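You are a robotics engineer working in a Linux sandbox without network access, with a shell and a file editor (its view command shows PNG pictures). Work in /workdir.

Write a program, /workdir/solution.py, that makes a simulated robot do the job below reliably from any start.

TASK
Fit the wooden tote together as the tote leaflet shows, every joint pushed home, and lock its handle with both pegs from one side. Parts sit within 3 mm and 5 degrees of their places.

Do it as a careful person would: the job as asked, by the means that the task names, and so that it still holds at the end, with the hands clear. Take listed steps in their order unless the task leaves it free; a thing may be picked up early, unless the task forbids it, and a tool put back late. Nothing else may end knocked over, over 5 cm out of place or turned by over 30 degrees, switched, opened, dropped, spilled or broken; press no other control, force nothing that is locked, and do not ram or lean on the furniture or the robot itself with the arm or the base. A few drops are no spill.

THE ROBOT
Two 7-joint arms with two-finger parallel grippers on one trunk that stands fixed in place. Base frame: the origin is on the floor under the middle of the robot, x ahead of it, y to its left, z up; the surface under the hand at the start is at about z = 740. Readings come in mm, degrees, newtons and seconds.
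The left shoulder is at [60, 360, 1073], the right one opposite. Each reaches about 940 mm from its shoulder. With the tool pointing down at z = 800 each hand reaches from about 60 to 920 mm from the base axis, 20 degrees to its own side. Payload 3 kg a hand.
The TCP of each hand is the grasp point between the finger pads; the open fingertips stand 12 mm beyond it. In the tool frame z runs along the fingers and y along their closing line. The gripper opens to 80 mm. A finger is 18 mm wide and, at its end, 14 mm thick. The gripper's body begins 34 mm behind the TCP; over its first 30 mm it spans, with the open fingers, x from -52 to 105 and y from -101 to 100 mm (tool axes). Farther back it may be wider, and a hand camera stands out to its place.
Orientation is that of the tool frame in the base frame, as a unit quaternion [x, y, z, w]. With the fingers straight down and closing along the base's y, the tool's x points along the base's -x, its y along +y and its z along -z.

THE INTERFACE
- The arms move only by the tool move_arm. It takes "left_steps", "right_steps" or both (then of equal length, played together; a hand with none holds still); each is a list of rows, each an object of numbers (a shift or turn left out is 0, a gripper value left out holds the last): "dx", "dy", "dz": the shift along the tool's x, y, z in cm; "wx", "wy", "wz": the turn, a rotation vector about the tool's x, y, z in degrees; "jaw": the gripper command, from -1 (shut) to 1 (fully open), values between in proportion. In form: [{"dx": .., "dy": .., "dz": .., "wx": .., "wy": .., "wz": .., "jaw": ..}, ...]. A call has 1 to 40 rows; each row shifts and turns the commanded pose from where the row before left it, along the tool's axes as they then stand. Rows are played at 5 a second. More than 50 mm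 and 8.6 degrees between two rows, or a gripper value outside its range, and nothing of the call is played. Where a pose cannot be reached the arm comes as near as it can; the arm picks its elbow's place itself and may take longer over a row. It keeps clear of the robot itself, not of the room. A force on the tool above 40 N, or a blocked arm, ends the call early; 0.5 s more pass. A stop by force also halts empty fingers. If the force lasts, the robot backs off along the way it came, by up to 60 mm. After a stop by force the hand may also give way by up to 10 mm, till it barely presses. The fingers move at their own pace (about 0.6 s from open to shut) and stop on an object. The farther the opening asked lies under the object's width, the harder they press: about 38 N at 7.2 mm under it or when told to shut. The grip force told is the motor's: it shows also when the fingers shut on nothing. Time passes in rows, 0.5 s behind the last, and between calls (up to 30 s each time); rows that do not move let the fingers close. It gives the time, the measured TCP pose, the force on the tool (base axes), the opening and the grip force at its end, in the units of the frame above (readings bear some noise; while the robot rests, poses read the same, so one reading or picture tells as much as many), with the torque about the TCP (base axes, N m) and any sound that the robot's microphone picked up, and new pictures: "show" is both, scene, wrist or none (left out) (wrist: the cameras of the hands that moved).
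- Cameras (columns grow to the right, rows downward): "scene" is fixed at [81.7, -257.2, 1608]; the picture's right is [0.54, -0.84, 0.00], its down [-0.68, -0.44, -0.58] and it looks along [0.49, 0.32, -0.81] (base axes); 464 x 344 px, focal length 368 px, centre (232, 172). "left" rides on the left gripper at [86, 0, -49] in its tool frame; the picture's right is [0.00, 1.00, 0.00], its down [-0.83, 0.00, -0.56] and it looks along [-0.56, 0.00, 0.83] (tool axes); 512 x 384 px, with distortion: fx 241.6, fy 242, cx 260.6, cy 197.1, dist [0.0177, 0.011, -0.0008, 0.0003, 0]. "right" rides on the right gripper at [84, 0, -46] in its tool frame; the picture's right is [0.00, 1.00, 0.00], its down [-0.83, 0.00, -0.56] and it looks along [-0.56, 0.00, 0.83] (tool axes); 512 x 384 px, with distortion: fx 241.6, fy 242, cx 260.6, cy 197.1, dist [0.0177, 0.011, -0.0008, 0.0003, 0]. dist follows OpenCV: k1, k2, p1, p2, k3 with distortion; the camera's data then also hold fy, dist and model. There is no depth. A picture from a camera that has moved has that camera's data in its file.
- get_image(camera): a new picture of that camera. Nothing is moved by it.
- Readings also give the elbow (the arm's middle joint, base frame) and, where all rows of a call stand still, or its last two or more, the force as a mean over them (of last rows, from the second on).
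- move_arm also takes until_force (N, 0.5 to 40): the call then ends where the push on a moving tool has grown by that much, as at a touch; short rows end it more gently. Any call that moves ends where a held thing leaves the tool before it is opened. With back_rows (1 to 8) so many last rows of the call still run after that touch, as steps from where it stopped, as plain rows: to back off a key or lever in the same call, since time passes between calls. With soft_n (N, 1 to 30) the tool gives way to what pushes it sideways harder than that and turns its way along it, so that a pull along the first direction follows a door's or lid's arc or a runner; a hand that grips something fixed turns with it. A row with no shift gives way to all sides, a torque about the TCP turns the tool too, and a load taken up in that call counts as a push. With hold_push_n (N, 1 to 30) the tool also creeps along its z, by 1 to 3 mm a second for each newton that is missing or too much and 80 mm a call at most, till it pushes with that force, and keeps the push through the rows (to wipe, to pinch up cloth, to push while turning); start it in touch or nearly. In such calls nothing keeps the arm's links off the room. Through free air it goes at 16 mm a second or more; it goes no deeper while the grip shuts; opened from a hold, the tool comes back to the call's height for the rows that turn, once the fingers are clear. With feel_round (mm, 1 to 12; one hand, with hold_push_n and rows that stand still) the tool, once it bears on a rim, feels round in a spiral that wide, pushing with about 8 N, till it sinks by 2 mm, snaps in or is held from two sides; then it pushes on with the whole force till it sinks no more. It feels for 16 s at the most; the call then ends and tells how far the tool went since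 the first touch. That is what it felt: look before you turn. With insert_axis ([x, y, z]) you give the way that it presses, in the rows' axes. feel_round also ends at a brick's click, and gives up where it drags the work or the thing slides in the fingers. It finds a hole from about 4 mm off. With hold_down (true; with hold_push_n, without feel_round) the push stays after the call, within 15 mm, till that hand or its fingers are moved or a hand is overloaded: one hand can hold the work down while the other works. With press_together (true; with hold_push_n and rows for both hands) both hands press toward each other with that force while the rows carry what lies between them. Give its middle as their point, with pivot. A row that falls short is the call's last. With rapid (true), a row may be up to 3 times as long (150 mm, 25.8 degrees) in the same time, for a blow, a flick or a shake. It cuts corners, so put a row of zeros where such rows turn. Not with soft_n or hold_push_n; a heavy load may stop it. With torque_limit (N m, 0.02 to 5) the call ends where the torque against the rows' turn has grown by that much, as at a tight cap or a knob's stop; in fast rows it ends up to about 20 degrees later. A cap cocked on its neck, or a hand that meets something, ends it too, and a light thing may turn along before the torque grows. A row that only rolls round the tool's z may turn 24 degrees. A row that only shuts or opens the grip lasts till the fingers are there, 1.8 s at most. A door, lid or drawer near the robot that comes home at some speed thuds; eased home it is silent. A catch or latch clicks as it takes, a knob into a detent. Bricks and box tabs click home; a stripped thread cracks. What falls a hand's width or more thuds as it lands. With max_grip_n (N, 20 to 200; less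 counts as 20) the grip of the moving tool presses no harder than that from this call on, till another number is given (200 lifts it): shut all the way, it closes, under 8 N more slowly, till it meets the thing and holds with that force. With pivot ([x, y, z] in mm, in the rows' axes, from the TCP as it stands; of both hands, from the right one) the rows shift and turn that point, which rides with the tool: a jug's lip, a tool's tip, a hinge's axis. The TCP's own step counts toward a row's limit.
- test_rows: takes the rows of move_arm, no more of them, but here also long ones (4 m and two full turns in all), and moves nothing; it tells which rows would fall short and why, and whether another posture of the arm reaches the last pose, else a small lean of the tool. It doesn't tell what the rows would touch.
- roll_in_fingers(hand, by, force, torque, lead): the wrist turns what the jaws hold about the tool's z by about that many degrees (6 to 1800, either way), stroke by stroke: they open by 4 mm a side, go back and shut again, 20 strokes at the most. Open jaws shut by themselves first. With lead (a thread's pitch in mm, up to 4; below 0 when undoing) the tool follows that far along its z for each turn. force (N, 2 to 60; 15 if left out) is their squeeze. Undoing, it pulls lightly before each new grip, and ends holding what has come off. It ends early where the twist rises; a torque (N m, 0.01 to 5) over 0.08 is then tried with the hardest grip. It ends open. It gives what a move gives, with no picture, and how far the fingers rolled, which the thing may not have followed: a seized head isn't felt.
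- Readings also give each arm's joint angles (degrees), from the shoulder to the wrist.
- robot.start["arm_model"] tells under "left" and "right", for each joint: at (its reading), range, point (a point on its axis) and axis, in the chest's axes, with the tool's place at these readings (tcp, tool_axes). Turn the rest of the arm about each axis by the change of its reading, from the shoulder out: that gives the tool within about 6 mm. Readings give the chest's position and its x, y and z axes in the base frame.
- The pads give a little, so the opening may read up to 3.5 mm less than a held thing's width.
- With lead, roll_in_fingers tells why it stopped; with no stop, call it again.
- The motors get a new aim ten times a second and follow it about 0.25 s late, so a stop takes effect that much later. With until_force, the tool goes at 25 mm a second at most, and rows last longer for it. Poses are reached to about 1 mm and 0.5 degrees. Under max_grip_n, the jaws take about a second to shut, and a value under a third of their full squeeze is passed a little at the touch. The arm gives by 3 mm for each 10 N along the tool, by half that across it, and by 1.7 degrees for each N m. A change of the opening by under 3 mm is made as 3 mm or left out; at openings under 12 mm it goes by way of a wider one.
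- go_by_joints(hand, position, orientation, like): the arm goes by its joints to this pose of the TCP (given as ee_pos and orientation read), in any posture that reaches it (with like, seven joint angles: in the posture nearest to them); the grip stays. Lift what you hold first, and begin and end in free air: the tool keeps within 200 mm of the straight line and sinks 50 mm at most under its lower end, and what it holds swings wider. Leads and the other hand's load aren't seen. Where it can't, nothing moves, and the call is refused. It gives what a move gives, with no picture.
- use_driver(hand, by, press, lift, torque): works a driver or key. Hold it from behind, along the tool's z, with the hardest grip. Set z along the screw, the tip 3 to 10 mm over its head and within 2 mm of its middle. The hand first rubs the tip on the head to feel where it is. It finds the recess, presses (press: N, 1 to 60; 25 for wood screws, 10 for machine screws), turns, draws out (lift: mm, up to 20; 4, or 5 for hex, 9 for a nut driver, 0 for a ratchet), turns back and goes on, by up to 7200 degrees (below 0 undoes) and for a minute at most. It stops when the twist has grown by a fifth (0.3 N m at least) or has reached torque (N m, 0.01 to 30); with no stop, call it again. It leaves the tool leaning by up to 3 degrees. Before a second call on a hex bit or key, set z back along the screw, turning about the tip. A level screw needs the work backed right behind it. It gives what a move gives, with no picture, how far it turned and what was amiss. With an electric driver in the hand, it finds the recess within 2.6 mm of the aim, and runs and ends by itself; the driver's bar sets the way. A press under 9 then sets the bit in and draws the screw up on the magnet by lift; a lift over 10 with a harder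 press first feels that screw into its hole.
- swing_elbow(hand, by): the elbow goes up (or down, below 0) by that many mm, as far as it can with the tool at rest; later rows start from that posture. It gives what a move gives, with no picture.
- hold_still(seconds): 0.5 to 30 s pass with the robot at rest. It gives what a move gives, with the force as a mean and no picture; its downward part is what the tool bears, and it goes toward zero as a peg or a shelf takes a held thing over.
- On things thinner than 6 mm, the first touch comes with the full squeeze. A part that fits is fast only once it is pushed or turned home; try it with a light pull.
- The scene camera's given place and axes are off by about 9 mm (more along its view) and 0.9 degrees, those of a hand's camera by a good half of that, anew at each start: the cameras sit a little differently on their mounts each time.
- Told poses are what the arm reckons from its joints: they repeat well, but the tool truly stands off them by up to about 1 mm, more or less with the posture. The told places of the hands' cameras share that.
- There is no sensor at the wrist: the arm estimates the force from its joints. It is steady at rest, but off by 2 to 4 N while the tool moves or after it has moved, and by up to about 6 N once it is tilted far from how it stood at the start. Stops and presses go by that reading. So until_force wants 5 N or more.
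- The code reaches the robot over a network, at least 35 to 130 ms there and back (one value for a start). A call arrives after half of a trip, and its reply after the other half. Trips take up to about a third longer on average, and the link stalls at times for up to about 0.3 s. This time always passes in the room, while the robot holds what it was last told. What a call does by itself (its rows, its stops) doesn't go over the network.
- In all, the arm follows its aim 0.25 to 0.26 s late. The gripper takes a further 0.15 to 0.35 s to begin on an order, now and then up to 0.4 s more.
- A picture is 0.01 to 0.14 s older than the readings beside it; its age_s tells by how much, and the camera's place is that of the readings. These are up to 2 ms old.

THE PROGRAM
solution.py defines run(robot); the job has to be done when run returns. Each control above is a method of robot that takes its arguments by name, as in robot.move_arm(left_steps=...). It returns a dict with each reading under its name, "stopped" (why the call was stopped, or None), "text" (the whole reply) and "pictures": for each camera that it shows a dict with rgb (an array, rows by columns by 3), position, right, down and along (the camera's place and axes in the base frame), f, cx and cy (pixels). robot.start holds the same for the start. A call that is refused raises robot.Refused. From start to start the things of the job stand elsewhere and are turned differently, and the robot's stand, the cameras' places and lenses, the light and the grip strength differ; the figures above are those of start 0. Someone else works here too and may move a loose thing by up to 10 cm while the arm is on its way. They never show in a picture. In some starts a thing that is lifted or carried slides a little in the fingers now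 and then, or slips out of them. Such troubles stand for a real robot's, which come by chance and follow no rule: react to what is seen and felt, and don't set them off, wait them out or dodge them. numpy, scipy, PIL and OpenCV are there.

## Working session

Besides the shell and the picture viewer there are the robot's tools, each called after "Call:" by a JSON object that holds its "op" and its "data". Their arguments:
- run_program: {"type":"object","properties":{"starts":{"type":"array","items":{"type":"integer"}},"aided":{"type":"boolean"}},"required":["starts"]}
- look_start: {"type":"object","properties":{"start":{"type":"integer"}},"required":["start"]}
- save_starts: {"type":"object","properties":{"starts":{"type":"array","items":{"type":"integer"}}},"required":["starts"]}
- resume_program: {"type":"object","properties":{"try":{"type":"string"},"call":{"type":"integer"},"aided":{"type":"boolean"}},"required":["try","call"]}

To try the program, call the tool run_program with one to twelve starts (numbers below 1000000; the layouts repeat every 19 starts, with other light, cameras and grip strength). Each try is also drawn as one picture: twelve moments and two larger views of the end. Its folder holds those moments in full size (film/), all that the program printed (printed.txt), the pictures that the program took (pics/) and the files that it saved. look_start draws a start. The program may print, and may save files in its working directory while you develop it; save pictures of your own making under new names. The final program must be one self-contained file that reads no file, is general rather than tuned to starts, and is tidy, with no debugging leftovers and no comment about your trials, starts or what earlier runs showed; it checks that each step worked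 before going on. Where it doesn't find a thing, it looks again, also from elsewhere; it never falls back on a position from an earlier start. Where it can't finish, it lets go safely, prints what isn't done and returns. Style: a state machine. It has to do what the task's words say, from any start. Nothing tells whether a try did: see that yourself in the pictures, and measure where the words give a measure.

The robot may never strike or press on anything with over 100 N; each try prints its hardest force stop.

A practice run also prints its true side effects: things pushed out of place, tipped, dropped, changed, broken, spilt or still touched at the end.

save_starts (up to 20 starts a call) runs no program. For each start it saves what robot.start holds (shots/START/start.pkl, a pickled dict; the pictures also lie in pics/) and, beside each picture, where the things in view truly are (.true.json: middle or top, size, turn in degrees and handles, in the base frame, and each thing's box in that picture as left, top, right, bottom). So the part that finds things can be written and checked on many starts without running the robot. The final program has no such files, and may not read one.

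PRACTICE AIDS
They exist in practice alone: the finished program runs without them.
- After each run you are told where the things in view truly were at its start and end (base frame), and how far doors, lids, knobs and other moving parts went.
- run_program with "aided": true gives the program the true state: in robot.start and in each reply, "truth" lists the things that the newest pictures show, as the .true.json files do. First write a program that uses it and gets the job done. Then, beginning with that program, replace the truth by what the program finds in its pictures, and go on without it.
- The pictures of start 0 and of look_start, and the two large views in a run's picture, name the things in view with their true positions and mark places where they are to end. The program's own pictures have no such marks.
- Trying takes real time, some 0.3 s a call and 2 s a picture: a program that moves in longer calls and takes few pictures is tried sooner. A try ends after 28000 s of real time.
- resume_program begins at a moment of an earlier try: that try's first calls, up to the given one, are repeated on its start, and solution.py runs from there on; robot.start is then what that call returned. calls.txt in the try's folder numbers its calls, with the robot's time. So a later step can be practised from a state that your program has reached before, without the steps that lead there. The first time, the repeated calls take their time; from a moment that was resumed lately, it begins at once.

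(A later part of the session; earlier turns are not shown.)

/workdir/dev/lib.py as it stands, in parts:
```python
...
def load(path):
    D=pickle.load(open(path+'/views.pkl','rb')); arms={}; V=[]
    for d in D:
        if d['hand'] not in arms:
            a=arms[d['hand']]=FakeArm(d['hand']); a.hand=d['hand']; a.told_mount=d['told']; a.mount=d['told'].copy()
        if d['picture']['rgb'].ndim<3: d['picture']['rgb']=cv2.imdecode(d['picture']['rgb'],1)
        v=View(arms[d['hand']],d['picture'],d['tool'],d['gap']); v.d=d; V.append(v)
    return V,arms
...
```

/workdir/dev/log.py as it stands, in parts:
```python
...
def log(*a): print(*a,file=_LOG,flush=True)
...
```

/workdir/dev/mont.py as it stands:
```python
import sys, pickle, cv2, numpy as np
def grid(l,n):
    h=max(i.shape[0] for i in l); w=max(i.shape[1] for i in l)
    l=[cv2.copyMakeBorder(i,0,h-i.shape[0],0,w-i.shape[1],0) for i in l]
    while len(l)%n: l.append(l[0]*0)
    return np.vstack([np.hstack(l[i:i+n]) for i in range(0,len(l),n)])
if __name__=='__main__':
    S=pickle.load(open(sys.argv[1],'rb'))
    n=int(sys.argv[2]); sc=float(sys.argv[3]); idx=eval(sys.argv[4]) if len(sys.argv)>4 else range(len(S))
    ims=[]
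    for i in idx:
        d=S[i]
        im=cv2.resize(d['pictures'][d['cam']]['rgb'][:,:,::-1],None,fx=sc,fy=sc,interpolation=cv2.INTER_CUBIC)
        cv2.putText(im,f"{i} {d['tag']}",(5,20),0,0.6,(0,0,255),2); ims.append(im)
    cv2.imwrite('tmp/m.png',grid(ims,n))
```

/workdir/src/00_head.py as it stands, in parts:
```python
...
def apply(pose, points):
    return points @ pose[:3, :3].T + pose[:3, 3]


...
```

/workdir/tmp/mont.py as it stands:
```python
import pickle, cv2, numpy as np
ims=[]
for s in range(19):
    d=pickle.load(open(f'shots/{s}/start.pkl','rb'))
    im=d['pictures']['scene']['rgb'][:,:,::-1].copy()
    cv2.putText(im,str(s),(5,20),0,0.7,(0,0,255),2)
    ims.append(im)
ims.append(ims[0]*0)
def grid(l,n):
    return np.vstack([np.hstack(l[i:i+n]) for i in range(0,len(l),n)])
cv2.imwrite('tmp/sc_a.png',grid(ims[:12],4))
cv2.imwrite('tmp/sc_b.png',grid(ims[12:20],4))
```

```bash
cd /workdir; for d in runs/038*; do echo "# $d"; grep -E "tip|press|seated|Troub|LOST|STOP|Error" $d/log.txt | grep -v == | cut -c3-160 | head -40; done
```

```text
# runs/038_start25
  tip -2 0 1.00 [ 1.4 -1.2  0.5] [-3.6  1.4 -0.6] [-0.6 -0.5  0.3]
  tip -2 1 0.61 [ 1.  -1.3  0.6] [-2.3 -0.1 -0.8] [-0.   0.9 -0.1]
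  tip -2 2 1.00 [ 0.9 -1.3  0.8] [-2.   0.1 -0.1] [0.  0.9 0.5]
  tip 4 3 1.00 [ 4.2 -0.7  1.4] [-1.   0.1  0. ] [-3.2 -0.   0.2]
  tip -2 4 1.00 [ 3.  -1.1  0.6] [-2.   0.9 -0.4] [ 0.1  0.5 -0.5]
  tip -2 5 0.69 [ 3.  -1.   0.7] [-2.2 -0.1 -0.5] [-0.1  0.4 -0.7]
  tip -2 6 0.96 [ 1.6 -1.   0.8] [-1.4 -0.1 -1.2] [ 0.2 -0.3 -0.6]
  tip 4 7 0.92 [ 1.8 -1.   0.6] [ 3.1  0.4 -1.5] [-1.   0.4 -0.5]
  tip 9 8 0.91 [ 3.1 -1.   0.8] [ 6.5 -0.3 -1.6] [-0.5  0.4  1.3]
  tip 17 9 0.85 [ 2.7 -0.9  0.6] [16.8 -0.  -1.4] [ 0.5 -0.2  0.4]
  tip 26 10 0.86 [ 5.3 -0.3  1.2] [21.6 -0.6 -1.5] [-3.1 -0.1  0.3]
  tip -2 11 0.83 [ 2.7 -0.5  0.3] [-1.5 -0.3  0. ] [-1.1 -0.7 -0.3]
  tip -2 12 1.00 [ 4.2 -0.3  0.4] [-3.8  0.2  0.2] [ 0.3 -0.3 -0.3]
  tip -2 13 0.82 [ 3.7 -0.4  0.2] [-2.1  0.4  1.1] [-1.6  0.6 -0.3]
  tip 4 14 0.91 [ 7.5 -0.2  1.2] [-1.7  0.1  0.7] [-3.2  1.   0.4]
ouble: the peg did not go in
ouble: the tote is not where it was
  tip -2 20 0.95 [ 0.1 -0.   0.1] [-2.5  0.9  0.4] [-0.6 -0.5  0. ]
  tip -2 21 1.00 [-0.1 -0.   0.3] [-2.4 -0.7  0.5] [-0.7  0.1 -0.1]
  tip -2 22 0.94 [-0.2 -0.  -0. ] [-2.5  0.5 -0.2] [-0.5 -0.2  0.4]
  tip -2 23 0.72 [-0.  -0.5 -1.8] [-3.5  0.3  1.1] [-0.1  0.8  0.1]
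  tip 4 24 0.97 [0.2 0.1 0. ] [ 3.   0.  -1.7] [ 0.6  0.3 -1.2]
  tip 9 25 0.99 [0.3 0.2 0.2] [ 8.4 -0.3 -1.8] [-0.5 -0.   0.5]
  tip 17 26 0.79 [-0.2  0.4  0.3] [16.7 -0.6 -2. ] [-0.4 -0.7 -0.1]
  tip 26 27 0.76 [3.1 0.2 0.7] [20.4 -0.5 -1.7] [-2.7 -0.   2.3]
  tip -2 28 0.57 [ 3.7 -0.1 -1.5] [-4.5 -0.  -0.6] [-0.8 -0.2  0.1]
  tip -2 29 0.97 [ 3.8 -1.3 -2.2] [-3.9  1.2 -0.1] [-0.2 -0.2  1. ]
  tip -2 30 0.97 [ 3.7 -0.7 -1.4] [-3.6 -0.  -2.4] [-0.2  1.   0.6]
  tip -2 31 0.66 [ 3.2 -0.8 -2. ] [-2.6  0.1  0.2] [-0.5  0.3 -0.7]
  tip 4 32 0.72 [ 3.8  1.2 -2.2] [ 0.9 -1.9  0. ] [-3.  -1.1  1.4]
  tip 9 33 0.67 [ 4.  -0.1 -2.1] [ 7.2 -1.1 -0.6] [ 0.   0.2 -0.1]
  tip 17 34 0.74 [ 4.4 -0.8 -1.1] [14.9 -0.3 -1.3] [-2.2  0.4  3.1]
  tip 26 35 0.80 [11.7 -1.4  0.4] [16.1 -0.7 -3. ] [-4.1  0.1  1.4]
ouble: the peg did not go in
  tip -2 39 1.00 [0.9 0.1 0.5] [-3.3 -0.4 -1.1] [-0.4  0.2  0.2]
  tip -2 40 0.79 [0.2 0.2 0.6] [-1.8 -0.1  0.4] [-1.  -0.3  0.4]
  tip 4 41 1.00 [3.4 0.1 1.8] [-0.7  0.   0.2] [-3.6 -0.4  0.3]
  tip -2 42 1.00 [2.  0.1 0.5] [-1.7 -0.   0.2] [-0.2 -0.3 -0.9]
  tip -2 43 0.65 [ 2.1 -0.1  0.7] [-2.3 -0.1 -1. ] [-1.2  0.6 -0.7]
  tip 4 44 0.89 [ 1.4 -0.1  0.8] [ 4.6  0.3 -1.1] [-0.7  0.2 -0.2]
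```

```bash
cd /workdir; grep -E "tip|press|seated|Troub|LOST|STOP|Error" runs/038*/log.txt | grep -v == | cut -c3-170 | tail -n +41; cat > dev/pegs.py <<'EOF'
from lib import *
import re
for d in sorted(sum((glob.glob(f'/workdir/runs/{a}*') for a in sys.argv[1:]),[])):
    L=[l for l in open(d+'/log.txt') if l.startswith('    tip')]
    if not L: continue
    D=pickle.load(open(d+'/views.pkl','rb')); R=[]
    for l in L:
        w=l.replace('[',' ').replace(']',' ').split(); R.append([float(x) for x in w[1:10]])
    out=[]
    for a,b in zip(R,R[1:]):
        if a[0]==-2 and b[0]>0:
            v=D[int(a[1])]; tool=v['tool']; peg=min((p for k,p in v['things'] if k=='peg'),key=lambda p:np.linalg.norm(p[:3,3]-tool[:3,3]))
            nominal=apply(tool,np.array([75,0,0]))[2]-878
            out.append(f"{'IN' if b[6]>0.8 else 'xx'} kin{nominal:+.1f} est{apply(peg,63*X)[2]-878:+.1f} vis{a[8]:+.1f} y{a[7]:+.1f}")
    print(d[-7:],' | '.join(out))
EOF
cd dev; python pegs.py 033 034_start19 034_start24 034_start26 034_start31 034_start22 036 037 038 | cut -c1-420
```

```text
  tip 9 45 0.88 [ 2.3 -0.3  0.8] [ 7.5 -0.2 -1.3] [-1.4  0.3 -0.8]
  tip 17 46 0.82 [ 2.3 -0.3  0.7] [16.2  0.2 -0.9] [-0.6 -0.2 -1.1]
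  tip 26 47 0.94 [ 2.9 -0.5  0.4] [25.5 -0.4 -1.1] [-0.5  0.5 -0.1]
  tip 32 48 0.85 [ 2.4 -0.3  0.3] [32.2  0.  -0.7] [-1.9  0.   0.5]
seated 49 m 0.83/47 [-30.8   1.3  -0.2   0.   -2.   -0.4] m 0.83/405 [-0.1  0.4 -0.3  0.4 -0.1 -0.2] true-est [-0.8 -0.7 -1.3] short 30.8
press right 30.8
  pressed [-13.     0.57   2.72] [0.1 0.6 1.5]
seated 50 m 0.75/34 [-15.2   0.4  -0.    0.    0.   -0.2] m 0.87/480 [ 0.1  0.3  0.2  0.3 -0.2 -0.1] true-est [-3.5 -2.9  0.1] short 15.2
press left 15.2
  pressed [ 1.83 -0.08  2.77] [2.9 2.  1. ]
seated 51 m 0.65/23 [-4.5 -0.  -0.1  0.  -2.  -0.1] m 0.81/451 [-0.3 -0.4 -0.3  0.3 -0.1  0.2] true-est [-4.6 -3.8 -1.2] short 4.6
press right 4.6
  pressed [2.94 0.61 2.29] [3.2 1.  1.5]
seated 52 m 0.62/13 [-1.  -0.  -0.  -0.   0.  -0.5] m 0.88/472 [-0.7 -1.2  0.7  0.2 -0.   0.6] true-est [-1.7 -2.2 -1.6] short 0.9
  tip -2 59 0.80 [ 1.5  0.9 -1.9] [-3.3 -0.6  1.3] [-1.2 -0.   2.6]
  tip -2 60 0.97 [ 1.5  0.9 -1.5] [-2.5 -0.7 -0.2] [-1.7 -0.5  1.4]
  tip -2 61 0.97 [ 0.5  0.7 -2.1] [-2.6  0.3  0.2] [-1.5  2.1  1.1]
  tip 4 62 1.00 [ 2.1  0.6 -1.5] [1.3 0.4 0.3] [ 1.2 -0.7  1.3]
  tip 9 63 1.00 [ 1.4  0.8 -1.5] [ 8.3  0.4 -0. ] [-0.5  0.2  0.6]
  tip 17 64 0.94 [ 1.6  0.7 -1.3] [15.2  0.2 -0.1] [-0.7  2.1  2.1]
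  tip 26 65 0.89 [ 1.3  1.2 -2.2] [25.   0.1  0.2] [-1.1 -0.1  0.8]
  tip 32 66 0.71 [ 0.3  0.7 -2.2] [31.6  0.4  0.9] [0.5 0.3 1.1]
seated 67 m 0.80/42 [-26.8   1.   -0.   -0.    0.1  -0.5] m 0.82/460 [ 0.2 -0.4  0.4  0.2 -0.2  0.1] true-est [ 2.8  1.2 -1.8] short 26.8
press left 26.8
  pressed [-8.2  -0.75  3.02] [-0.2  0.5  0.1]
seated 68 m 0.77/25 [-4.8  0.   0.   0.  -2.  -0.1] m 0.76/433 [-0.8  0.   0.4  0.5  0.   0.1] true-est [ 2.1  0.3 -2.2] short 4.8
press right 4.8
  pressed [2.1  0.83 2.12] [2.  0.1 2.5]
seated 69 m 0.85/13 [-1. -0. -0.  0. -2.  0.] m 0.82/496 [ 0.6 -0.4  0.7  0.2 -0.2 -0.4] true-est [-1.7 -1.8 -2.8] short 1.0
_start2 IN kin+2.5 est+0.6 vis+0.3 y-0.1 | IN kin+0.6 est+0.1 vis+0.4 y+0.2
start19 IN kin+1.3 est-0.6 vis-0.4 y+0.0 | IN kin+0.1 est-0.5 vis-0.1 y+0.2
start22 IN kin+2.0 est-0.3 vis-0.2 y-0.3 | IN kin+1.8 est-1.0 vis-1.1 y-0.2 | xx kin+3.2 est+1.1 vis+1.4 y-0.3 | xx kin-0.6 est-2.9 vis-2.6 y+0.2
start24 IN kin+0.2 est-0.0 vis+0.4 y-0.2 | IN kin+0.7 est-0.4 vis+0.0 y-0.1
start26 IN kin+1.0 est-0.7 vis+0.1 y-0.4 | IN kin+1.3 est-0.7 vis-0.4 y-0.2
start31 IN kin+2.3 est+0.1 vis-0.1 y+0.2 | IN kin+1.1 est+0.2 vis-0.2 y-0.2
start25 IN kin+2.7 est-0.3 vis+0.4 y-0.2
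start27 xx kin+6.0 est-0.7 vis+0.5 y-0.1 | IN kin+4.1 est-2.1 vis-1.1 y+0.3
start25 xx kin+3.3 est+0.1 vis-0.1 y+0.1 | IN kin+2.5 est-0.9 vis-1.2 y-0.1 | xx kin+4.9 est+0.8 vis+1.1 y+0.4 | IN kin+3.0 est-1.1 vis+1.1 y+0.3 | IN kin+1.7 est-2.7 vis+0.2 y+0.1 | xx kin+1.4 est+0.0 vis+0.4 y-0.1 | IN kin+0.5 est-0.6 vis-1.0 y-0.1 | IN kin+0.7 est-0.4 vis+0.2 y+0.3
```

```bash
cd /workdir; wc -l src/* dev/*.py; cat src/00_head* src/10_shapes* src/20_fit*
```

```text
    72 src/00_head.py
   142 src/10_shapes.py
   219 src/20_fit.py
    87 src/25_spot.py
   164 src/30_arm.py
   158 src/40_plan.py
   488 src/50_job.py
   104 dev/base.py
     5 dev/brief.py
    11 dev/build.py
     7 dev/crop.py
    12 dev/e1.py
    16 dev/e10.py
     9 dev/e11.py
    21 dev/e12.py
    11 dev/e13.py
    34 dev/e2.py
    38 dev/e3.py
    15 dev/e4.py
    14 dev/e5.py
    34 dev/e6.py
     7 dev/e7.py
     1 dev/e8.py
    15 dev/e9.py
     4 dev/ed.py
    86 dev/lib.py
    72 dev/log.py
     8 dev/main.py
    15 dev/mont.py
    58 dev/p1.py
    37 dev/p2.py
    72 dev/p3.py
    19 dev/p4.py
    47 dev/p5.py
    58 dev/p6.py
    15 dev/pegs.py
    10 dev/seated.py
    14 dev/t1.py
    30 dev/t10.py
    17 dev/t11.py
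    10 dev/t12.py
    10 dev/t13.py
    16 dev/t2.py
    14 dev/t3.py
    25 dev/t4.py
    18 dev/t5.py
    12 dev/t6.py
     5 dev/t7.py
    16 dev/t8.py
    25 dev/t9.py
    11 dev/taps.py
    16 dev/top.py
    57 dev/v0.py
  2481 total
"""Fit the wooden tote together: ends, sides, dividers, lid, handle and two locking pegs.

Lengths are in mm.  Poses are 4 x 4 matrices.  Parts are found by fitting their drawings to the
edges in the hand cameras' pictures; grasps are planned against those drawings.
"""
import functools
import itertools

import cv2
import numpy as np
from scipy import fft, ndimage
from scipy.spatial.transform import Rotation

HANDS = ("left", "right")
TABLE = 740.0
X, Y, Z = np.eye(3)


# ---------------------------------------------------------------- poses

def shift(x=0.0, y=0.0, z=0.0):
    pose = np.eye(4)
    pose[:3, 3] = x, y, z
    return pose


def spin(vector):
    """Rotation matrix of a rotation vector in radians."""
    return cv2.Rodrigues(np.asarray(vector, float))[0]


def turn(axis, degrees):
    pose = np.eye(4)
    pose[:3, :3] = spin(axis * np.radians(degrees))
    return pose


def twist(step):
    """Pose of a small step: three shifts and a rotation vector in radians."""
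    pose = shift(*step[:3])
    pose[:3, :3] = spin(step[3:])
    return pose


def untwist(pose):
    return np.r_[pose[:3, 3], Rotation.from_matrix(pose[:3, :3]).as_rotvec()]


inv = np.linalg.inv


def apply(pose, points):
    return points @ pose[:3, :3].T + pose[:3, 3]


def unit(vectors):
    return vectors / np.maximum(np.linalg.norm(vectors, axis=-1, keepdims=True), 1e-9)


def apart(a, b):
    """Distance in mm and angle in degrees between two poses."""
    step = untwist(inv(a) @ b)
    return np.linalg.norm(step[:3]), np.degrees(np.linalg.norm(step[3:]))


def heading(pose):
    return np.degrees(np.arctan2(pose[1, 0], pose[0, 0]))


DOWN = turn(Y, 180)     # fingers down, closing along y, the camera looking along +x


# ---------------------------------------------------------------- drawings of the things

def block(x0, x1, y0, y1, z0, z1):
    return np.array([[x0, y0, z0], [x1, y1, z1]], float)


def both(x0, x1, y0, y1, z0, z1):
    """A block and its mirror image in x."""
    return [block(x0, x1, y0, y1, z0, z1), block(-x1, -x0, y0, y1, z0, z1)]


def block_edges(blocks, pitch):
    """Points along the edges of a union of blocks, with their directions."""
    cuts = [np.unique(blocks[:, :, k]) for k in range(3)]
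    cells = np.stack(np.meshgrid(*[(c[1:] + c[:-1]) / 2 for c in cuts], indexing="ij"), -1)
    inside = (cells[..., None, :] > blocks[:, 0]) & (cells[..., None, :] < blocks[:, 1])
    solid = np.pad(inside.all(-1).any(-1), 1).astype(int)
    points, ways = [], []
    for k in range(3):
        a, b = (k + 1) % 3, (k + 2) % 3
        grid = solid.transpose(a, b, k)
        corner = (grid[1:, 1:] + grid[:-1, 1:] + grid[1:, :-1] + grid[:-1, :-1]) % 2
        for i, j in zip(*np.nonzero(corner.any(-1))):
            ends = cuts[k][np.nonzero(np.diff(corner[i, j]))[0]]
            for start, stop in ends.reshape(-1, 2):
                count = max(2, round((stop - start) / pitch))
                run = np.zeros((count, 3))
                run[:, a], run[:, b] = cuts[a][i], cuts[b][j]
                run[:, k] = start + (stop - start) * (np.arange(count) + 1) / (count + 1)
                points.append(run)
                ways.append(np.tile(np.eye(3)[k], (count, 1)))
    return points, ways


def ring(centre, axis, radius, count=20):
    """Points round a circle about one of the axes, with their directions."""
    a, b = np.eye(3)[(axis + 1) % 3], np.eye(3)[(axis + 2) % 3]
    angle = np.arange(count)[:, None] * 2 * np.pi / count
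    return centre + radius * (np.cos(angle) * a + np.sin(angle) * b), np.cos(angle) * b - np.sin(angle) * a


class Shape:
    """A solid made of blocks and round rods (axis, a point on it, length from there, radius).

    rims are circles to be seen on it; fills are blocks that show no edges of their own.
    """

    def __init__(self, paint, blocks=(), rods=(), rims=(), fills=(), pitch=4.0):
        self.paint, self.rods = paint, [(axis, np.array(foot, float), length, radius) for axis, foot, length, radius in rods]
        points, ways = block_edges(np.array(blocks), pitch) if len(blocks) else ([], [])
        for rim in rims:
            circle, directions = ring(*rim)
            points.append(circle)
            ways.append(directions)
        self.points, self.ways = np.vstack(points), np.vstack(ways)
        self.blocks = np.array([*blocks, *fills]).reshape(-1, 2, 3)
        hulls = []
        for axis, foot, length, radius in self.rods:
            hulls.append(np.array([foot - radius, foot + radius]))
            hulls[-1][:, axis] = foot[axis], foot[axis] + length
        self.hull = np.array([*self.blocks, *hulls])
        self.bounds = np.array([self.hull[:, 0].min(0), self.hull[:, 1].max(0)])
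        self.radius = np.linalg.norm(np.abs(self.bounds).max(0))

    def edges(self, eye):
        """Edge points and directions, with the outlines of the rods as seen from eye."""
        points, ways = [self.points], [self.ways]
        for axis, foot, length, radius in self.rods:
            along = np.eye(3)[axis]
            out = (eye - foot) * (1 - along)
            near = min(radius / max(np.linalg.norm(out), 1e-6), 1.0)
            line = foot + along * np.arange(2, length - 1, min(radius / 1.5, 2.5))[:, None]
            for side in (-1, 1):
                points.append(line + radius * (near * unit(out) + side * np.sqrt(1 - near ** 2) * np.cross(along, unit(out))))
                ways.append(np.tile(along, (len(line), 1)))
        return np.vstack(points), np.vstack(ways)

    def hides(self, eye, points, slack=0.35):
        """Which of the points lie behind or inside this solid, seen from eye."""
        rays = points - eye
        rays[np.abs(rays) < 1e-6] = 1e-6
        hidden = crosses(self.bounds[None] + np.array([[slack], [-slack]]), eye, rays)
        which = np.nonzero(hidden)[0]
        rays = rays[which]
        hit = np.zeros(len(rays), bool)
        if len(self.blocks):
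            hit |= crosses(self.blocks + np.array([[slack], [-slack]]), eye, rays)
        for axis, foot, length, radius in self.rods:
            rest, start = [k for k in range(3) if k != axis], eye - foot
            span = np.sort((np.array([slack, length - slack]) - start[axis]) / rays[:, [axis]], 1).clip(0, 1)
            nearest = (-(rays[:, rest] @ start[rest]) / (rays[:, rest] ** 2).sum(1)).clip(span[:, 0], span[:, 1])
            close = np.linalg.norm(start[rest] + nearest[:, None] * rays[:, rest], axis=1) < radius - slack
            hit |= close & (span[:, 1] > span[:, 0])
        hidden[which] = hit
        return hidden

    def distance(self, points):
        """Distance of each point from the solid; below zero inside it."""
        out = np.maximum(self.hull[:, 0] - points[:, None], points[:, None] - self.hull[:, 1])
        return (np.linalg.norm(out.clip(0), axis=2) + out.max(2).clip(None, 0)).min(1)


def crosses(blocks, eye, rays):
    """Which of the stretches from eye to eye + ray pass through one of the blocks."""
    a, b = (blocks[:, 0] - eye) / rays[:, None], (blocks[:, 1] - eye) / rays[:, None]
    return (np.minimum(a, b).max(2).clip(0) < np.maximum(a, b).min(2).clip(None, 1)).any(1)


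def rack(length, width, slots):
    """A board stand: two slotted rails along y, joined at their ends."""
    cuts = [-length, *[at + side * gap for at, gap in slots for side in (-1, 1)], length]
    teeth = [b for y0, y1 in zip(cuts[::2], cuts[1::2]) for b in both(width - 12, width, y0, y1, 0, 36)]
    ties = [block(-width, width, -length, 12 - length, 0, 20), block(-width, width, length - 12, length, 0, 20)]
    return Shape("blue", teeth + ties + both(width - 12, width, -length, length, 0, 20))


SHAPES = {
    "floor": Shape("pine", [block(-90.6, 90.6, -70, 70, -18, 0), *both(109.4, 130, -70, 70, -18, 0),
                    block(-130, 130, 25.4, 70, -18, 0), block(-130, 130, -70, -25.4, -18, 0)]),
    "end": Shape("pine", [block(-25, 25, -9, 9, -17, 28), block(-70, 70, -9, 9, 0, 28), block(-43.6, 43.6, -9, 9, 0, 56),
                  block(-30, 30, -9, 9, 0, 105), *both(56.4, 70, -9, 9, 0, 56), *both(9.4, 30, -9, 9, 0, 135)],
                 rims=[((x, 0, 120), 0, 4.6) for x in (-30, -9.4, 9.4, 30)]),
    "side": Shape("red", [block(-90.6, 90.6, -6, 6, 0, 28), block(-31.6, 31.6, -6, 6, 0, 56), *both(44.4, 90.6, -6, 6, 0, 56),
                   *both(44.4, 130, -6, 6, 28, 56), *both(109.4, 130, -6, 6, 0, 56)]),
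    "divider": Shape("brown", [block(-70, 70, -6, 6, 28, 56), block(-43.6, 43.6, -6, 6, 0, 56), *both(56.4, 70, -6, 6, 0, 56)]),
    "lid": Shape("pine", [block(-44, 44, -56, 56, 0, 7), block(-31, 31, -43, 43, -6, 7)], rods=[(2, (0, 0, 7), 8, 7), (2, (0, 0, 15), 12, 10)],
                 rims=[((0, 0, z), 2, radius) for z, radius in ((7, 7), (15, 10), (27, 10))]),
    "handle": Shape("orange", both(90, 130, -9, 9, -15, 15), [(0, (-86, y, z), 172, 4) for y in (-9, 9) for z in (-11, 11)],
                    rims=[*[((x, y, 0), 1, 4.6) for x in (-100, 100) for y in (-9, 9)],
                          *[((x, y, z), 2, 4) for x in (-86, 86) for y in (-9, 9) for z in (-11, 11)]],
                    fills=[block(-100, 100, -9.4, 9.4, -15.4, 15.4), block(-86, 86, -13, 13, -11.5, 11.5)]),
    "peg": Shape("brown", rods=[(0, (-16, 0, 0), 16, 9), (0, (0, 0, 0), 61, 4)],
                 rims=[((x, 0, 0), 0, radius) for x, radius in ((-15.6, 8.6), (-0.4, 8.6), (0, 4), (63, 2.8))]),
    "fork": Shape("pine", [block(0, 20.6, -9, 9, -15, 15), block(0, 60, -9, 9, -60, -15), block(39.4, 60, -9, 9, -15, 15)],
                  rims=[((0, 0, 0), 0, 4.5)], pitch=1.5),
    "long stand": rack(101, 40, [(-77, 6.5), (-27, 6.5), (25, 9.5), (77, 9.5)]),
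    "short stand": rack(50, 72, [(-26, 6.5), (26, 6.5)]),
    "peg rest": Shape("blue", [block(-25, 25, -40, 40, 0, 16), block(-25, 25, -20.5, 20.5, 0, 21),
                       block(-25, 25, 29.5, 40, 0, 21), block(-25, 25, -40, -29.5, 0, 21)]),
}


# ---------------------------------------------------------------- pictures and fitting

def finger_blocks(gap):
    """The two fingers in the tool frame."""
    parts = [(-9, 9, 0, 14, -8, 12), (-10, 10, 6, 22, -20, -4), (-11, 11, 0, 27, -36, -20)]
    return [block(x0, x1, *sorted((side * (gap / 2 + y0), side * (gap / 2 + y1))), z0, z1)
            for side in (-1, 1) for x0, x1, y0, y1, z0, z1 in parts]


PAINTS = {      # log red/green, log blue/green and log green, each less that of the table
    "table": [(0, 0, 0), (0.05, -0.1, -0.6)],
    "blue": [(-0.18, 0.32, -0.4), (-0.08, 0.18, -1.0)],
    "red": [(0.75, -0.07, -0.8)],
    "orange": [(0.37, -0.27, -0.1), (0.42, -0.3, -0.5)],
    "pine": [(0.19, -0.12, 0.2), (0.22, -0.2, -0.15)],
    "brown": [(0.33, -0.08, -0.7), (0.3, -0.12, -1.2)],
    "white": [(0.07, 0.1, 0.3)],
}


class View:
    """A picture of a hand camera, with the tool's pose and opening at that moment."""

    def __init__(self, arm, picture, tool, gap):
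        self.arm, self.tool, self.rgb = arm, tool, picture["rgb"]
        self.focal = np.array([picture["f"], picture.get("fy", picture["f"])])
        self.centre = np.array([picture["cx"], picture["cy"]]) - 0.5
        self.lens = np.array(picture.get("dist", np.zeros(5)), float)
        self.size = np.array(self.rgb.shape[1::-1])
        self.fingers = np.array(finger_blocks(gap)) + np.array([[-1.5], [1.5]])

    def tones(self):
        return cv2.GaussianBlur(16 * np.sqrt(self.rgb.astype(np.float32) + 4), (0, 0), 0.6)

    def paints(self):
        """For each pixel, the number of the nearest of PAINTS."""
        tint = np.log(cv2.blur(self.rgb, (2, 2)).astype(np.float32) + 4)
        tint = np.dstack([tint[..., 0] - tint[..., 1], tint[..., 2] - tint[..., 1], tint[..., 1]])
        table = tint[(np.abs(tint[..., 0] + 0.14) < 0.16) & (tint[..., 1] < -0.02) & (tint[..., 2] > 4.2)]
        tint -= np.median(table, 0) if len(table) > 5000 else (-0.06, -0.12, 5.0)
        weights = np.float32([1, 1, 0.04])
        return np.argmin([np.min([(tint - np.float32(shade)) ** 2 @ weights for shade in shades], 0) for shades in PAINTS.values()], 0).astype(np.int8)

    @property
    def camera(self):
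        return self.tool @ self.arm.mount

    def pixels(self, local):
        """Pixels of points in the camera's frame."""
        depth = np.maximum(local[:, 2], 1e-3)
        x, y = (local[:, 0] / depth).clip(-2, 2), (local[:, 1] / depth).clip(-2, 2)
        k1, k2, p1, p2, k3 = self.lens
        r2 = x * x + y * y
        gain = 1 + r2 * (k1 + r2 * (k2 + r2 * k3))
        bent = np.stack([x * gain + 2 * p1 * x * y + p2 * (r2 + 2 * x * x), y * gain + p1 * (r2 + 2 * y * y) + 2 * p2 * x * y], 1)
        return bent * self.focal + self.centre

    def project(self, points):
        """Pixels of points in the base frame, and which of them the picture holds clear of the fingers."""
        local = apply(inv(self.camera), points)
        pixels = self.pixels(local)
        shown = (local[:, 2] > 15) & (pixels > 3).all(1) & (pixels < self.size - 4).all(1)
        low = np.nonzero(shown & (pixels[:, 1] > 0.65 * self.size[1]))[0]
        eye = self.arm.mount[:3, 3]
        shown[low] = ~crosses(self.fingers, eye, apply(inv(self.tool), points[low]) - eye + 1e-6)
        return pixels, shown


class Thing:
    """Something in the room.  Its pose is given in the base frame, or in the tool frame while an arm holds it."""

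    def __init__(self, kind, pose, holder=None):
        self.kind, self.shape, self.pose, self.holder = kind, SHAPES[kind], pose, holder

    def place(self, view):
        if self.holder is None:
            return self.pose
        return (view.tool if view.arm is self.holder else self.holder.pose) @ self.pose


def visible_edges(view, thing, others):
    """Edge points of a thing that the view shows, and their directions, in the thing's frame."""
    pose, eye = thing.place(view), view.camera[:3, 3]
    points, ways = thing.shape.edges(apply(inv(pose), eye))
    world = apply(pose, points)
    shown = view.project(world)[1] & (world[:, 2] > TABLE - 4)
    for other in others:
        back, which = inv(other.place(view)), np.nonzero(shown)[0]
        slack = 0.35 if other is thing else -3 if other.holder and not thing.holder else 0.9
        shown[which] = ~other.shape.hides(apply(back, eye), apply(back, world[which]), slack)
    return points[shown], ways[shown]


def find_edges(tones, pixels, normals, reach):
    """Offset along each normal to the likeliest edge within reach pixels, and that edge's contrast."""
    steps = np.arange(-reach - 1, reach + 1.01, 0.5)
    across = normals[:, ::-1] * (-1, 1)
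    profile = 0
    for aside in (-1.5, 0, 1.5):
        at = (pixels[:, None] + steps[:, None] * normals[:, None] + aside * across[:, None]).astype(np.float32)
        profile = profile + cv2.remap(tones, at[..., 0], at[..., 1], cv2.INTER_LINEAR, borderMode=cv2.BORDER_REPLICATE) / 3
    slope = np.linalg.norm(profile[:, 2:] - profile[:, :-2], axis=2)
    peaks = (slope[:, 1:-1] >= slope[:, 2:]) & (slope[:, 1:-1] > slope[:, :-2])
    merit = np.sqrt(slope[:, 1:-1]) * peaks * np.exp(-(steps[2:-2] / reach) ** 2)
    best, rows = merit.argmax(1) + 1, np.arange(len(pixels))
    before, peak, after = slope[rows, best - 1], slope[rows, best], slope[rows, best + 1]
    fine = (0.5 * (before - after) / np.minimum(before - 2 * peak + after, -1e-6)).clip(-1, 1)
    return steps[best + 1] + 0.5 * fine, peak * (merit.max(1) > 0)


class Body:
    """Things that move as one in a fit.  play is how far they may stray in their frame (mm, then degrees)."""

    def __init__(self, things, play, frame=None):
        self.things = things
        self.frame = things[0].pose if frame is None else frame
        self.first = self.frame
        self.seats = [inv(self.frame) @ thing.pose for thing in things]
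        self.play = np.r_[play[:3], np.radians(play[3:])]
        self.match = self.count = 0
        self.doubt = self.play

    def put(self, frame):
        self.frame = frame
        for thing, seat in zip(self.things, self.seats):
            thing.pose = frame @ seat


COARSE = (12, 9, 7, 5, 4, 3, 2.5, 2, 2)
FINE = (5, 4, 3, 2.5, 2, 2)
MOUNT_PLAY = np.r_[6, 6, 12, np.radians([1, 1, 1])]


def fit(views, bodies, others=(), reaches=FINE, arms=()):
    """Move the bodies, and the cameras of the given arms on their mounts, till drawn and seen edges agree.

    Each body gets match (the share of its edge points that found their edge), count and doubt.
    """
    solids = {*others, *[thing for body in bodies for thing in body.things]}
    size = 6 * (len(bodies) + len(arms))
    shown = {}
    for round_, reach in enumerate(reaches):
        normal, pull = np.zeros((size, size)), np.zeros(size)
        for b, body in enumerate(bodies):
            found = total = 0
            for (v, view), (t, thing) in itertools.product(enumerate(views), enumerate(body.things)):
                if round_ % 3 == 0:
                    shown[b, v, t] = visible_edges(view, thing, solids)
                points, ways = shown[b, v, t]
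                if not len(points):
                    continue
                seen = inv(view.camera) @ thing.place(view)
                local = apply(seen, points)
                pixels = view.pixels(local)
                along = view.pixels(apply(seen, points + ways)) - pixels
                normals = unit(along)[:, ::-1] * (-1, 1)
                offset, contrast = find_edges(view.tones, pixels, normals, reach)
                long = np.linalg.norm(along, axis=1) * local[:, 2] > 0.25 * view.focal[0]
                weight = long * ((contrast - 2.5) / 6).clip(0, 1) / (1 + (offset / (0.22 * reach)) ** 2)
                found += (long * ((contrast - 2) / 2).clip(0, 1) * (np.abs(offset) < 1)).sum()
                total += long.sum()
                slope = normals * view.focal / local[:, 2:]
                slope = np.c_[slope, -(slope * local[:, :2]).sum(1) / local[:, 2]]
                own = slope @ (seen @ inv(body.seats[t]))[:3, :3]
                jacobian = np.zeros((len(points), size))
                jacobian[:, 6 * b:6 * b + 6] = np.c_[own, np.cross(apply(body.seats[t], points), own)]
                if view.arm in arms:
                    k = 6 * (len(bodies) + arms.index(view.arm))
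                    jacobian[:, k:k + 6] = -np.c_[slope, np.cross(local, slope)]
                normal += jacobian.T @ (jacobian * weight[:, None])
                pull += jacobian.T @ (weight * offset)
            body.match, body.count = found / max(total, 1), total
        strays = [(untwist(inv(body.first) @ body.frame), body.play) for body in bodies]
        strays += [(untwist(inv(arm.told_mount) @ arm.mount), MOUNT_PLAY) for arm in arms]
        stray, play = np.hstack([s for s, _ in strays]), np.hstack([p for _, p in strays]) + 1e-6
        spread = np.linalg.inv(normal + np.diag(play ** -2))
        step = (spread @ (pull - stray / play ** 2)).reshape(-1, 6)
        for body, move, doubt in zip(bodies, step, np.sqrt(np.diag(spread)).reshape(-1, 6)):
            body.put(body.frame @ twist(move))
            body.doubt = doubt
        for arm, move in zip(arms, step[len(bodies):]):
            arm.mount = arm.mount @ twist(move)


def edginess(view, body, frames, others):
    """For each of these frames of the body, how well its drawn edges lie on edges of its own paint."""
    total, count = np.zeros(len(frames)), 10
    for thing, seat in zip(body.things, body.seats):
        points, ways = visible_edges(view, thing, {*others, *body.things})
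        if len(points):
            poses = inv(view.camera) @ thing.place(view) @ inv(thing.pose) @ np.array(frames) @ seat
            first, second = [view.pixels((np.c_[at, np.ones(len(at))] @ poses[:, :3].transpose(0, 2, 1)).reshape(-1, 3)) for at in (points, points + ways)]
            normals = 2 * unit(second - first)[:, ::-1] * (-1, 1)
            layers = np.dstack([view.tones, np.float32(view.paints == list(PAINTS).index(thing.shape.paint))])
            one, two = [cv2.remap(layers, np.float32(at).reshape(len(frames), -1, 2), None, cv2.INTER_LINEAR, borderMode=cv2.BORDER_REPLICATE)
                        for at in (first - normals, first + normals)]
            total += (np.tanh(np.linalg.norm(one - two, axis=2) / 20) * (0.3 + np.maximum(one, two)[..., 3])).sum(1)
            count += len(points)
    return total / count


def best_fit(views, body, frames, others, tries=3, reaches=COARSE):
    """Fit the body from the likeliest few of these frames, and leave it where it fitted best."""
    best, origin = None, body.frame
    for k in np.argsort(-sum(edginess(view, body, frames, others) for view in views))[:tries]:
        body.first = frames[k]
        body.put(frames[k])
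        fit(views, [body], others, reaches)
        merit = body.match * body.count / (body.count + 10)
        if best is None or merit > best[0]:
            best = merit, body.frame, body.match, body.count
    _, frame, body.match, body.count = best
    body.put(frame)
    body.first = origin
    return body
```

```bash
cd /workdir; cat src/25_spot* src/30_arm*
```

```text
# ---------------------------------------------------------------- searching the pictures

CELL = 4.0
WORKTOP = (280, 1000, -460, 860)        # the searched area: x from, to, y from, to


class Plan:
    """What some views show on level grids over an area of the table."""

    def __init__(self, views, area=WORKTOP):
        self.views, self.levels = views, {}
        self.xs, self.ys = np.arange(area[0], area[1], CELL), np.arange(area[2], area[3], CELL)

    def shares(self, paint, height):
        """For each cell at that height: the weight of the views that show the paint there, and of all that show the cell."""
        if height not in self.levels:
            cells = np.stack(np.meshgrid(self.xs, self.ys, height, indexing="ij"), -1).reshape(-1, 3)
            shares = np.zeros((len(PAINTS), len(cells)), np.float32)
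            for view in self.views:
                pixels, shown = view.project(cells)
                columns, rows = np.rint(pixels[shown]).astype(int).T
                shares[view.paints[rows, columns], shown] += unit(view.camera[:3, 3] - cells[shown])[:, 2] ** 4
            self.levels[height] = shares.reshape(-1, len(self.xs), len(self.ys))
        return self.levels[height][list(PAINTS).index(paint)], self.levels[height].sum(0)

    def spot(self, things, count=3):
        """Likely places of things that stand together: (score, shift and turn on the table), best first.

        The things are given as they would rest about the origin.  A place scores where the views show
        the paint of each top face on that face, and at least one view shows another paint beside it.
        """
        boxes = [(np.sort(apply(thing.pose, box), 0), "brown" if thing.kind == "lid" and k > 1 else thing.shape.paint)
                 for thing in things for k, box in enumerate(thing.shape.hull)]
        half = int(max(np.linalg.norm(np.abs(box[:, :2]).max(0)) for box, _ in boxes) / CELL) + 5
        steps = CELL * np.arange(-half, half + 1)
        cells = np.stack(np.meshgrid(steps, steps, indexing="ij"), -1)
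        terms, covered, weight = [], np.zeros(cells.shape[:2], bool), 0
        for top, paint in sorted({(round(box[1, 2]), paint) for box, paint in boxes}, reverse=True):
            away = np.min([np.maximum(box[0, :2] - cells, cells - box[1, :2]).max(2) for box, own in boxes
                           if own == paint and round(box[1, 2]) >= top], 0)
            inside, outside = (away <= 0) & ~covered, (away > 4) & (away < 16) & ~covered
            covered |= inside
            if inside.sum() > 15:
                painted, seen = self.shares(paint, top - 2)
                worth = np.float32(inside.sum() ** 0.25)
                terms.append((painted / (seen + 0.03), inside * worth / np.float32(inside.sum())))
                terms.append((-((painted + 0.02) / (seen + 0.04)) ** 3, outside * worth / np.float32(outside.sum())))
                weight += worth
        size = [cv2.getOptimalDFTSize(len(axis) + half) for axis in (self.xs, self.ys)]
        spectra = [fft.rfft2(evidence, size) for evidence, _ in terms]
        best, best_turn = np.full((len(self.xs), len(self.ys)), -1.0), 0
        for degrees in range(0, 360, 6):
            warp = cv2.getRotationMatrix2D((half, half), degrees + 180, 1)
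            total = sum(spectrum * fft.rfft2(cv2.warpAffine(pattern, warp, pattern.shape), size) for spectrum, (_, pattern) in zip(spectra, terms))
            score = fft.irfft2(total, size)[half:half + len(self.xs), half:half + len(self.ys)] / weight
            best_turn, best = np.where(score > best, degrees, best_turn), np.maximum(score, best)
        places = []
        for _ in range(count):
            i, j = np.unravel_index(best.argmax(), best.shape)
            places.append((best[i, j], shift(self.xs[i], self.ys[j]) @ turn(Z, best_turn[i, j])))
            best[max(i - 5, 0):i + 6, max(j - 5, 0):j + 6] = -1
        return places

    def wall(self):
        """How far to the left the table top is seen to reach."""
        table = self.shares("table", TABLE)[0] > 0
        return self.ys[np.nonzero(table.sum(0) > 20)[0].max(initial=0)]

    def leaflet(self):
        """How far ahead the foot of the leaflets stands."""
        painted, seen = self.shares("white", TABLE)
        white = ndimage.binary_opening(painted > 0.7 * seen, np.ones((3, 8))) & (self.xs[:, None] > 650)
        return self.xs[np.nonzero(white.sum(1) > 25)[0].min(initial=len(self.xs) - 1)] - CELL


def kit():
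    """The things as they are laid out, in groups that stand together about the origin."""
    board = TABLE + 20
    return {
        "floor": [Thing("floor", shift(z=TABLE + 18))],
        "long stand": [Thing("long stand", shift(z=TABLE)), *[Thing("divider", shift(0, y, board)) for y in (-77, -27)],
                       *[Thing("end", shift(0, y, board)) for y in (25, 77)]],
        "short stand": [Thing("short stand", shift(z=TABLE)), *[Thing("side", shift(0, y, board)) for y in (-26, 26)]],
        "peg rest": [Thing("peg rest", shift(z=TABLE)), *[Thing("peg", shift(-27, y, board)) for y in (-24.5, 24.5)]],
        "lid": [Thing("lid", shift(z=TABLE + 6))],
        "handle": [Thing("handle", shift(z=TABLE + 15))],
    }
# ---------------------------------------------------------------- the arms

class Trouble(Exception):
    """A step did not go as planned."""


class Chain:
    """Kinematics of one arm."""

    def __init__(self, start, hand):
        model, axes, chest = start["arm_model"][hand], np.array(start["chest axes"]).T, np.array(start["chest position"])
        self.zero, self.limits = np.array(model["at"]), np.array(model["range"])
        self.points, self.axes = np.array(model["point"]) @ axes.T + chest, unit(np.array(model["axis"]) @ axes.T)
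        self.tool = shift(*(axes @ model["tcp"] + chest))
        self.tool[:3, :3] = Rotation.from_matrix(axes @ np.array(model["tool_axes"]).T).as_matrix()

    def forward(self, joints):
        """The tool's pose, and a point and the axis of each joint."""
        frame, points, axes = np.eye(4), np.empty((7, 3)), np.empty((7, 3))
        for k, angle in enumerate(np.radians(joints - self.zero)):
            points[k], axes[k] = apply(frame, self.points[k]), frame[:3, :3] @ self.axes[k]
            link = np.eye(4)
            link[:3, :3] = spin(self.axes[k] * angle)
            link[:3, 3] = self.points[k] - link[:3, :3] @ self.points[k]
            frame = frame @ link
        return frame @ self.tool, points, axes

    def solve(self, pose, joints, swivel):
        """Joint angles near the given ones that reach the pose with the third joint at swivel, or None."""
        for _ in range(30):
            tool, points, axes = self.forward(joints)
            miss = np.r_[pose[:3, 3] - tool[:3, 3], 300 * cv2.Rodrigues(pose[:3, :3] @ tool[:3, :3].T)[0].ravel(),
                         100 * np.radians(swivel - joints[2])]
            if np.linalg.norm(miss) < 0.5:
                return joints
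            jacobian = np.vstack([np.cross(axes, tool[:3, 3] - points).T, 300 * axes.T, 100 * np.eye(7)[2]])
            step = np.degrees(np.linalg.solve(jacobian.T @ jacobian + 100 * np.eye(7), jacobian.T @ miss))
            moved = (joints + step * min(1, 30 / np.abs(step).max())).clip(self.limits[:, 0] + 2, self.limits[:, 1] - 2)
            if np.abs(moved - joints).max() < 0.02:
                break
            joints = moved
        return None

    def postures(self, pose, swivel):
        """Elbow-up postures that reach the pose."""
        way = pose[:3, 3] - 210 * pose[:3, 2] - self.points[0]
        bearing = np.degrees(np.arctan2(way[1], way[0]))
        roll = heading(pose @ inv(DOWN)) - bearing
        for last in (roll - 360, roll, roll + 360):
            last *= self.axes[6, 2]
            if self.limits[6, 0] - 45 < last < self.limits[6, 1] + 45:
                guess = np.array([(bearing * self.axes[0, 2]) - 0.7 * swivel, 15, swivel, 110, 0, 55, last])
                joints = self.solve(pose, guess.clip(*self.limits.T), swivel)
                if joints is not None:
                    yield joints

    def strain(self, joints):
        """How awkward a posture is: near the joints' limits, stretched out or with the elbow swung aside."""
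        room = np.minimum(joints - self.limits[:, 0], self.limits[:, 1] - joints)
        return (((20 - room).clip(0) / 8) ** 2).sum() + (max(0, 62 - joints[3]) / 10) ** 2 + (joints[2] / 40) ** 2 + (joints[4] / 90) ** 2


def camera_pose(picture):
    pose = shift(*picture["position"])
    pose[:3, :3] = Rotation.from_matrix(np.array([picture[k] for k in ("right", "down", "along")]).T).as_matrix()
    return pose


class Arm:
    """One arm with its hand and camera.  pose is where the tool is, aim where it is told to be."""

    def __init__(self, robot, hand):
        self.robot, self.hand = robot, hand
        self.side = 1 if hand == "left" else -1
        self.chain = Chain(robot.start, hand)
        self.read(robot.start)
        self.aim = self.pose
        self.mount = self.told_mount = inv(self.pose) @ camera_pose(robot.start["pictures"][hand])
        self.load = None

    def read(self, reply):
        self.pose = shift(*reply[self.hand + "_ee_pos"])
        self.pose[:3, :3] = Rotation.from_quat(reply[self.hand + "_orientation"]).as_matrix()
        self.joints = np.array(reply[self.hand + "_joint angles"], float)
        self.gap = reply[self.hand + "_finger_gap"]
        self.force = np.array(reply[self.hand + "_force"], float)
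        self.stopped = reply["stopped"]
        if self.stopped:
            self.aim = self.pose

    def view(self, reply):
        """The reply's picture.  The camera's axes are told more finely than the tool's, so they refine the pose."""
        picture = reply["pictures"][self.hand]
        self.pose = self.pose.copy()
        self.pose[:3, :3] = camera_pose(picture)[:3, :3] @ self.told_mount[:3, :3].T
        return View(self, picture, self.pose, self.gap)

    def play(self, rows, **options):
        reply = self.robot.move_arm(**{self.hand + "_steps": rows}, **options)
        self.read(reply)
        return reply

    def look(self):
        return self.view(self.play([{}, {}], show="wrist"))

    def rows(self, target, step):
        """Rows along the straight line from the aim to the target."""
        way, angle = target[:3, 3] - self.aim[:3, 3], np.degrees(untwist(inv(self.aim) @ target)[3:])
        count = max(1, int(np.ceil(max(np.linalg.norm(way) / step, np.linalg.norm(angle) / min(6, step)))))
        rows, axes = [], self.aim[:3, :3]
        for _ in range(count):
            values = np.r_[axes.T @ way / 10, angle] / count
            rows.append(dict(zip(("dx", "dy", "dz", "wx", "wy", "wz"), map(float, values))))
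            axes = axes @ spin(np.radians(angle) / count)
        return rows

    def path(self, targets, step=25.0, rest=0, **options):
        """Move in straight lines through the targets, step mm a row.  True if nothing stopped it."""
        rows = []
        for target in targets:
            rows += self.rows(target, step)
            self.aim = target
        rows += [{}] * rest
        for first in range(0, len(rows), 40):
            self.play(rows[first:first + 40], **options)
            if self.stopped:
                return False
        return True

    def line(self, target, step=25.0, **options):
        return self.path([target], step, **options)

    def rest(self):
        """Stand still for a moment and give the force on the tool."""
        stopped = self.stopped
        self.play([{}, {}])
        self.stopped = stopped
        return self.force

    def settle(self, target):
        """Move to a near target with a last row that is large enough to be followed closely."""
        return self.path([shift(z=2) @ target @ turn(Z, 1.3)], 10) and self.line(target)

    def swing(self, target, joints):
        """Move by the joints into the given posture.  True if the arm got there."""
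        try:
            self.read(self.robot.go_by_joints(hand=self.hand, position=target[:3, 3].tolist(), like=joints.tolist(),
                                              orientation=Rotation.from_matrix(target[:3, :3]).as_quat().tolist()))
        except self.robot.Refused as why:
            log("    REFUSED", why, self.joints, joints, show(self.pose), show(target))
            return False
        self.aim = self.pose
        return not self.stopped

    def jaws(self, gap, **options):
        self.play([{"jaw": float(np.clip(gap / 40 - 1, -1, 1))}, {}, {}, {}], **options)


def gaze(arm, target, distance, bearing, slope):
    """Tool pose whose camera looks at the target along that bearing, slope degrees below the horizon."""
    camera = shift(*target) @ turn(Z, bearing) @ turn(Y, slope + 90) @ turn(Z, 90) @ shift(z=-distance)
    return camera @ inv(arm.mount)
```

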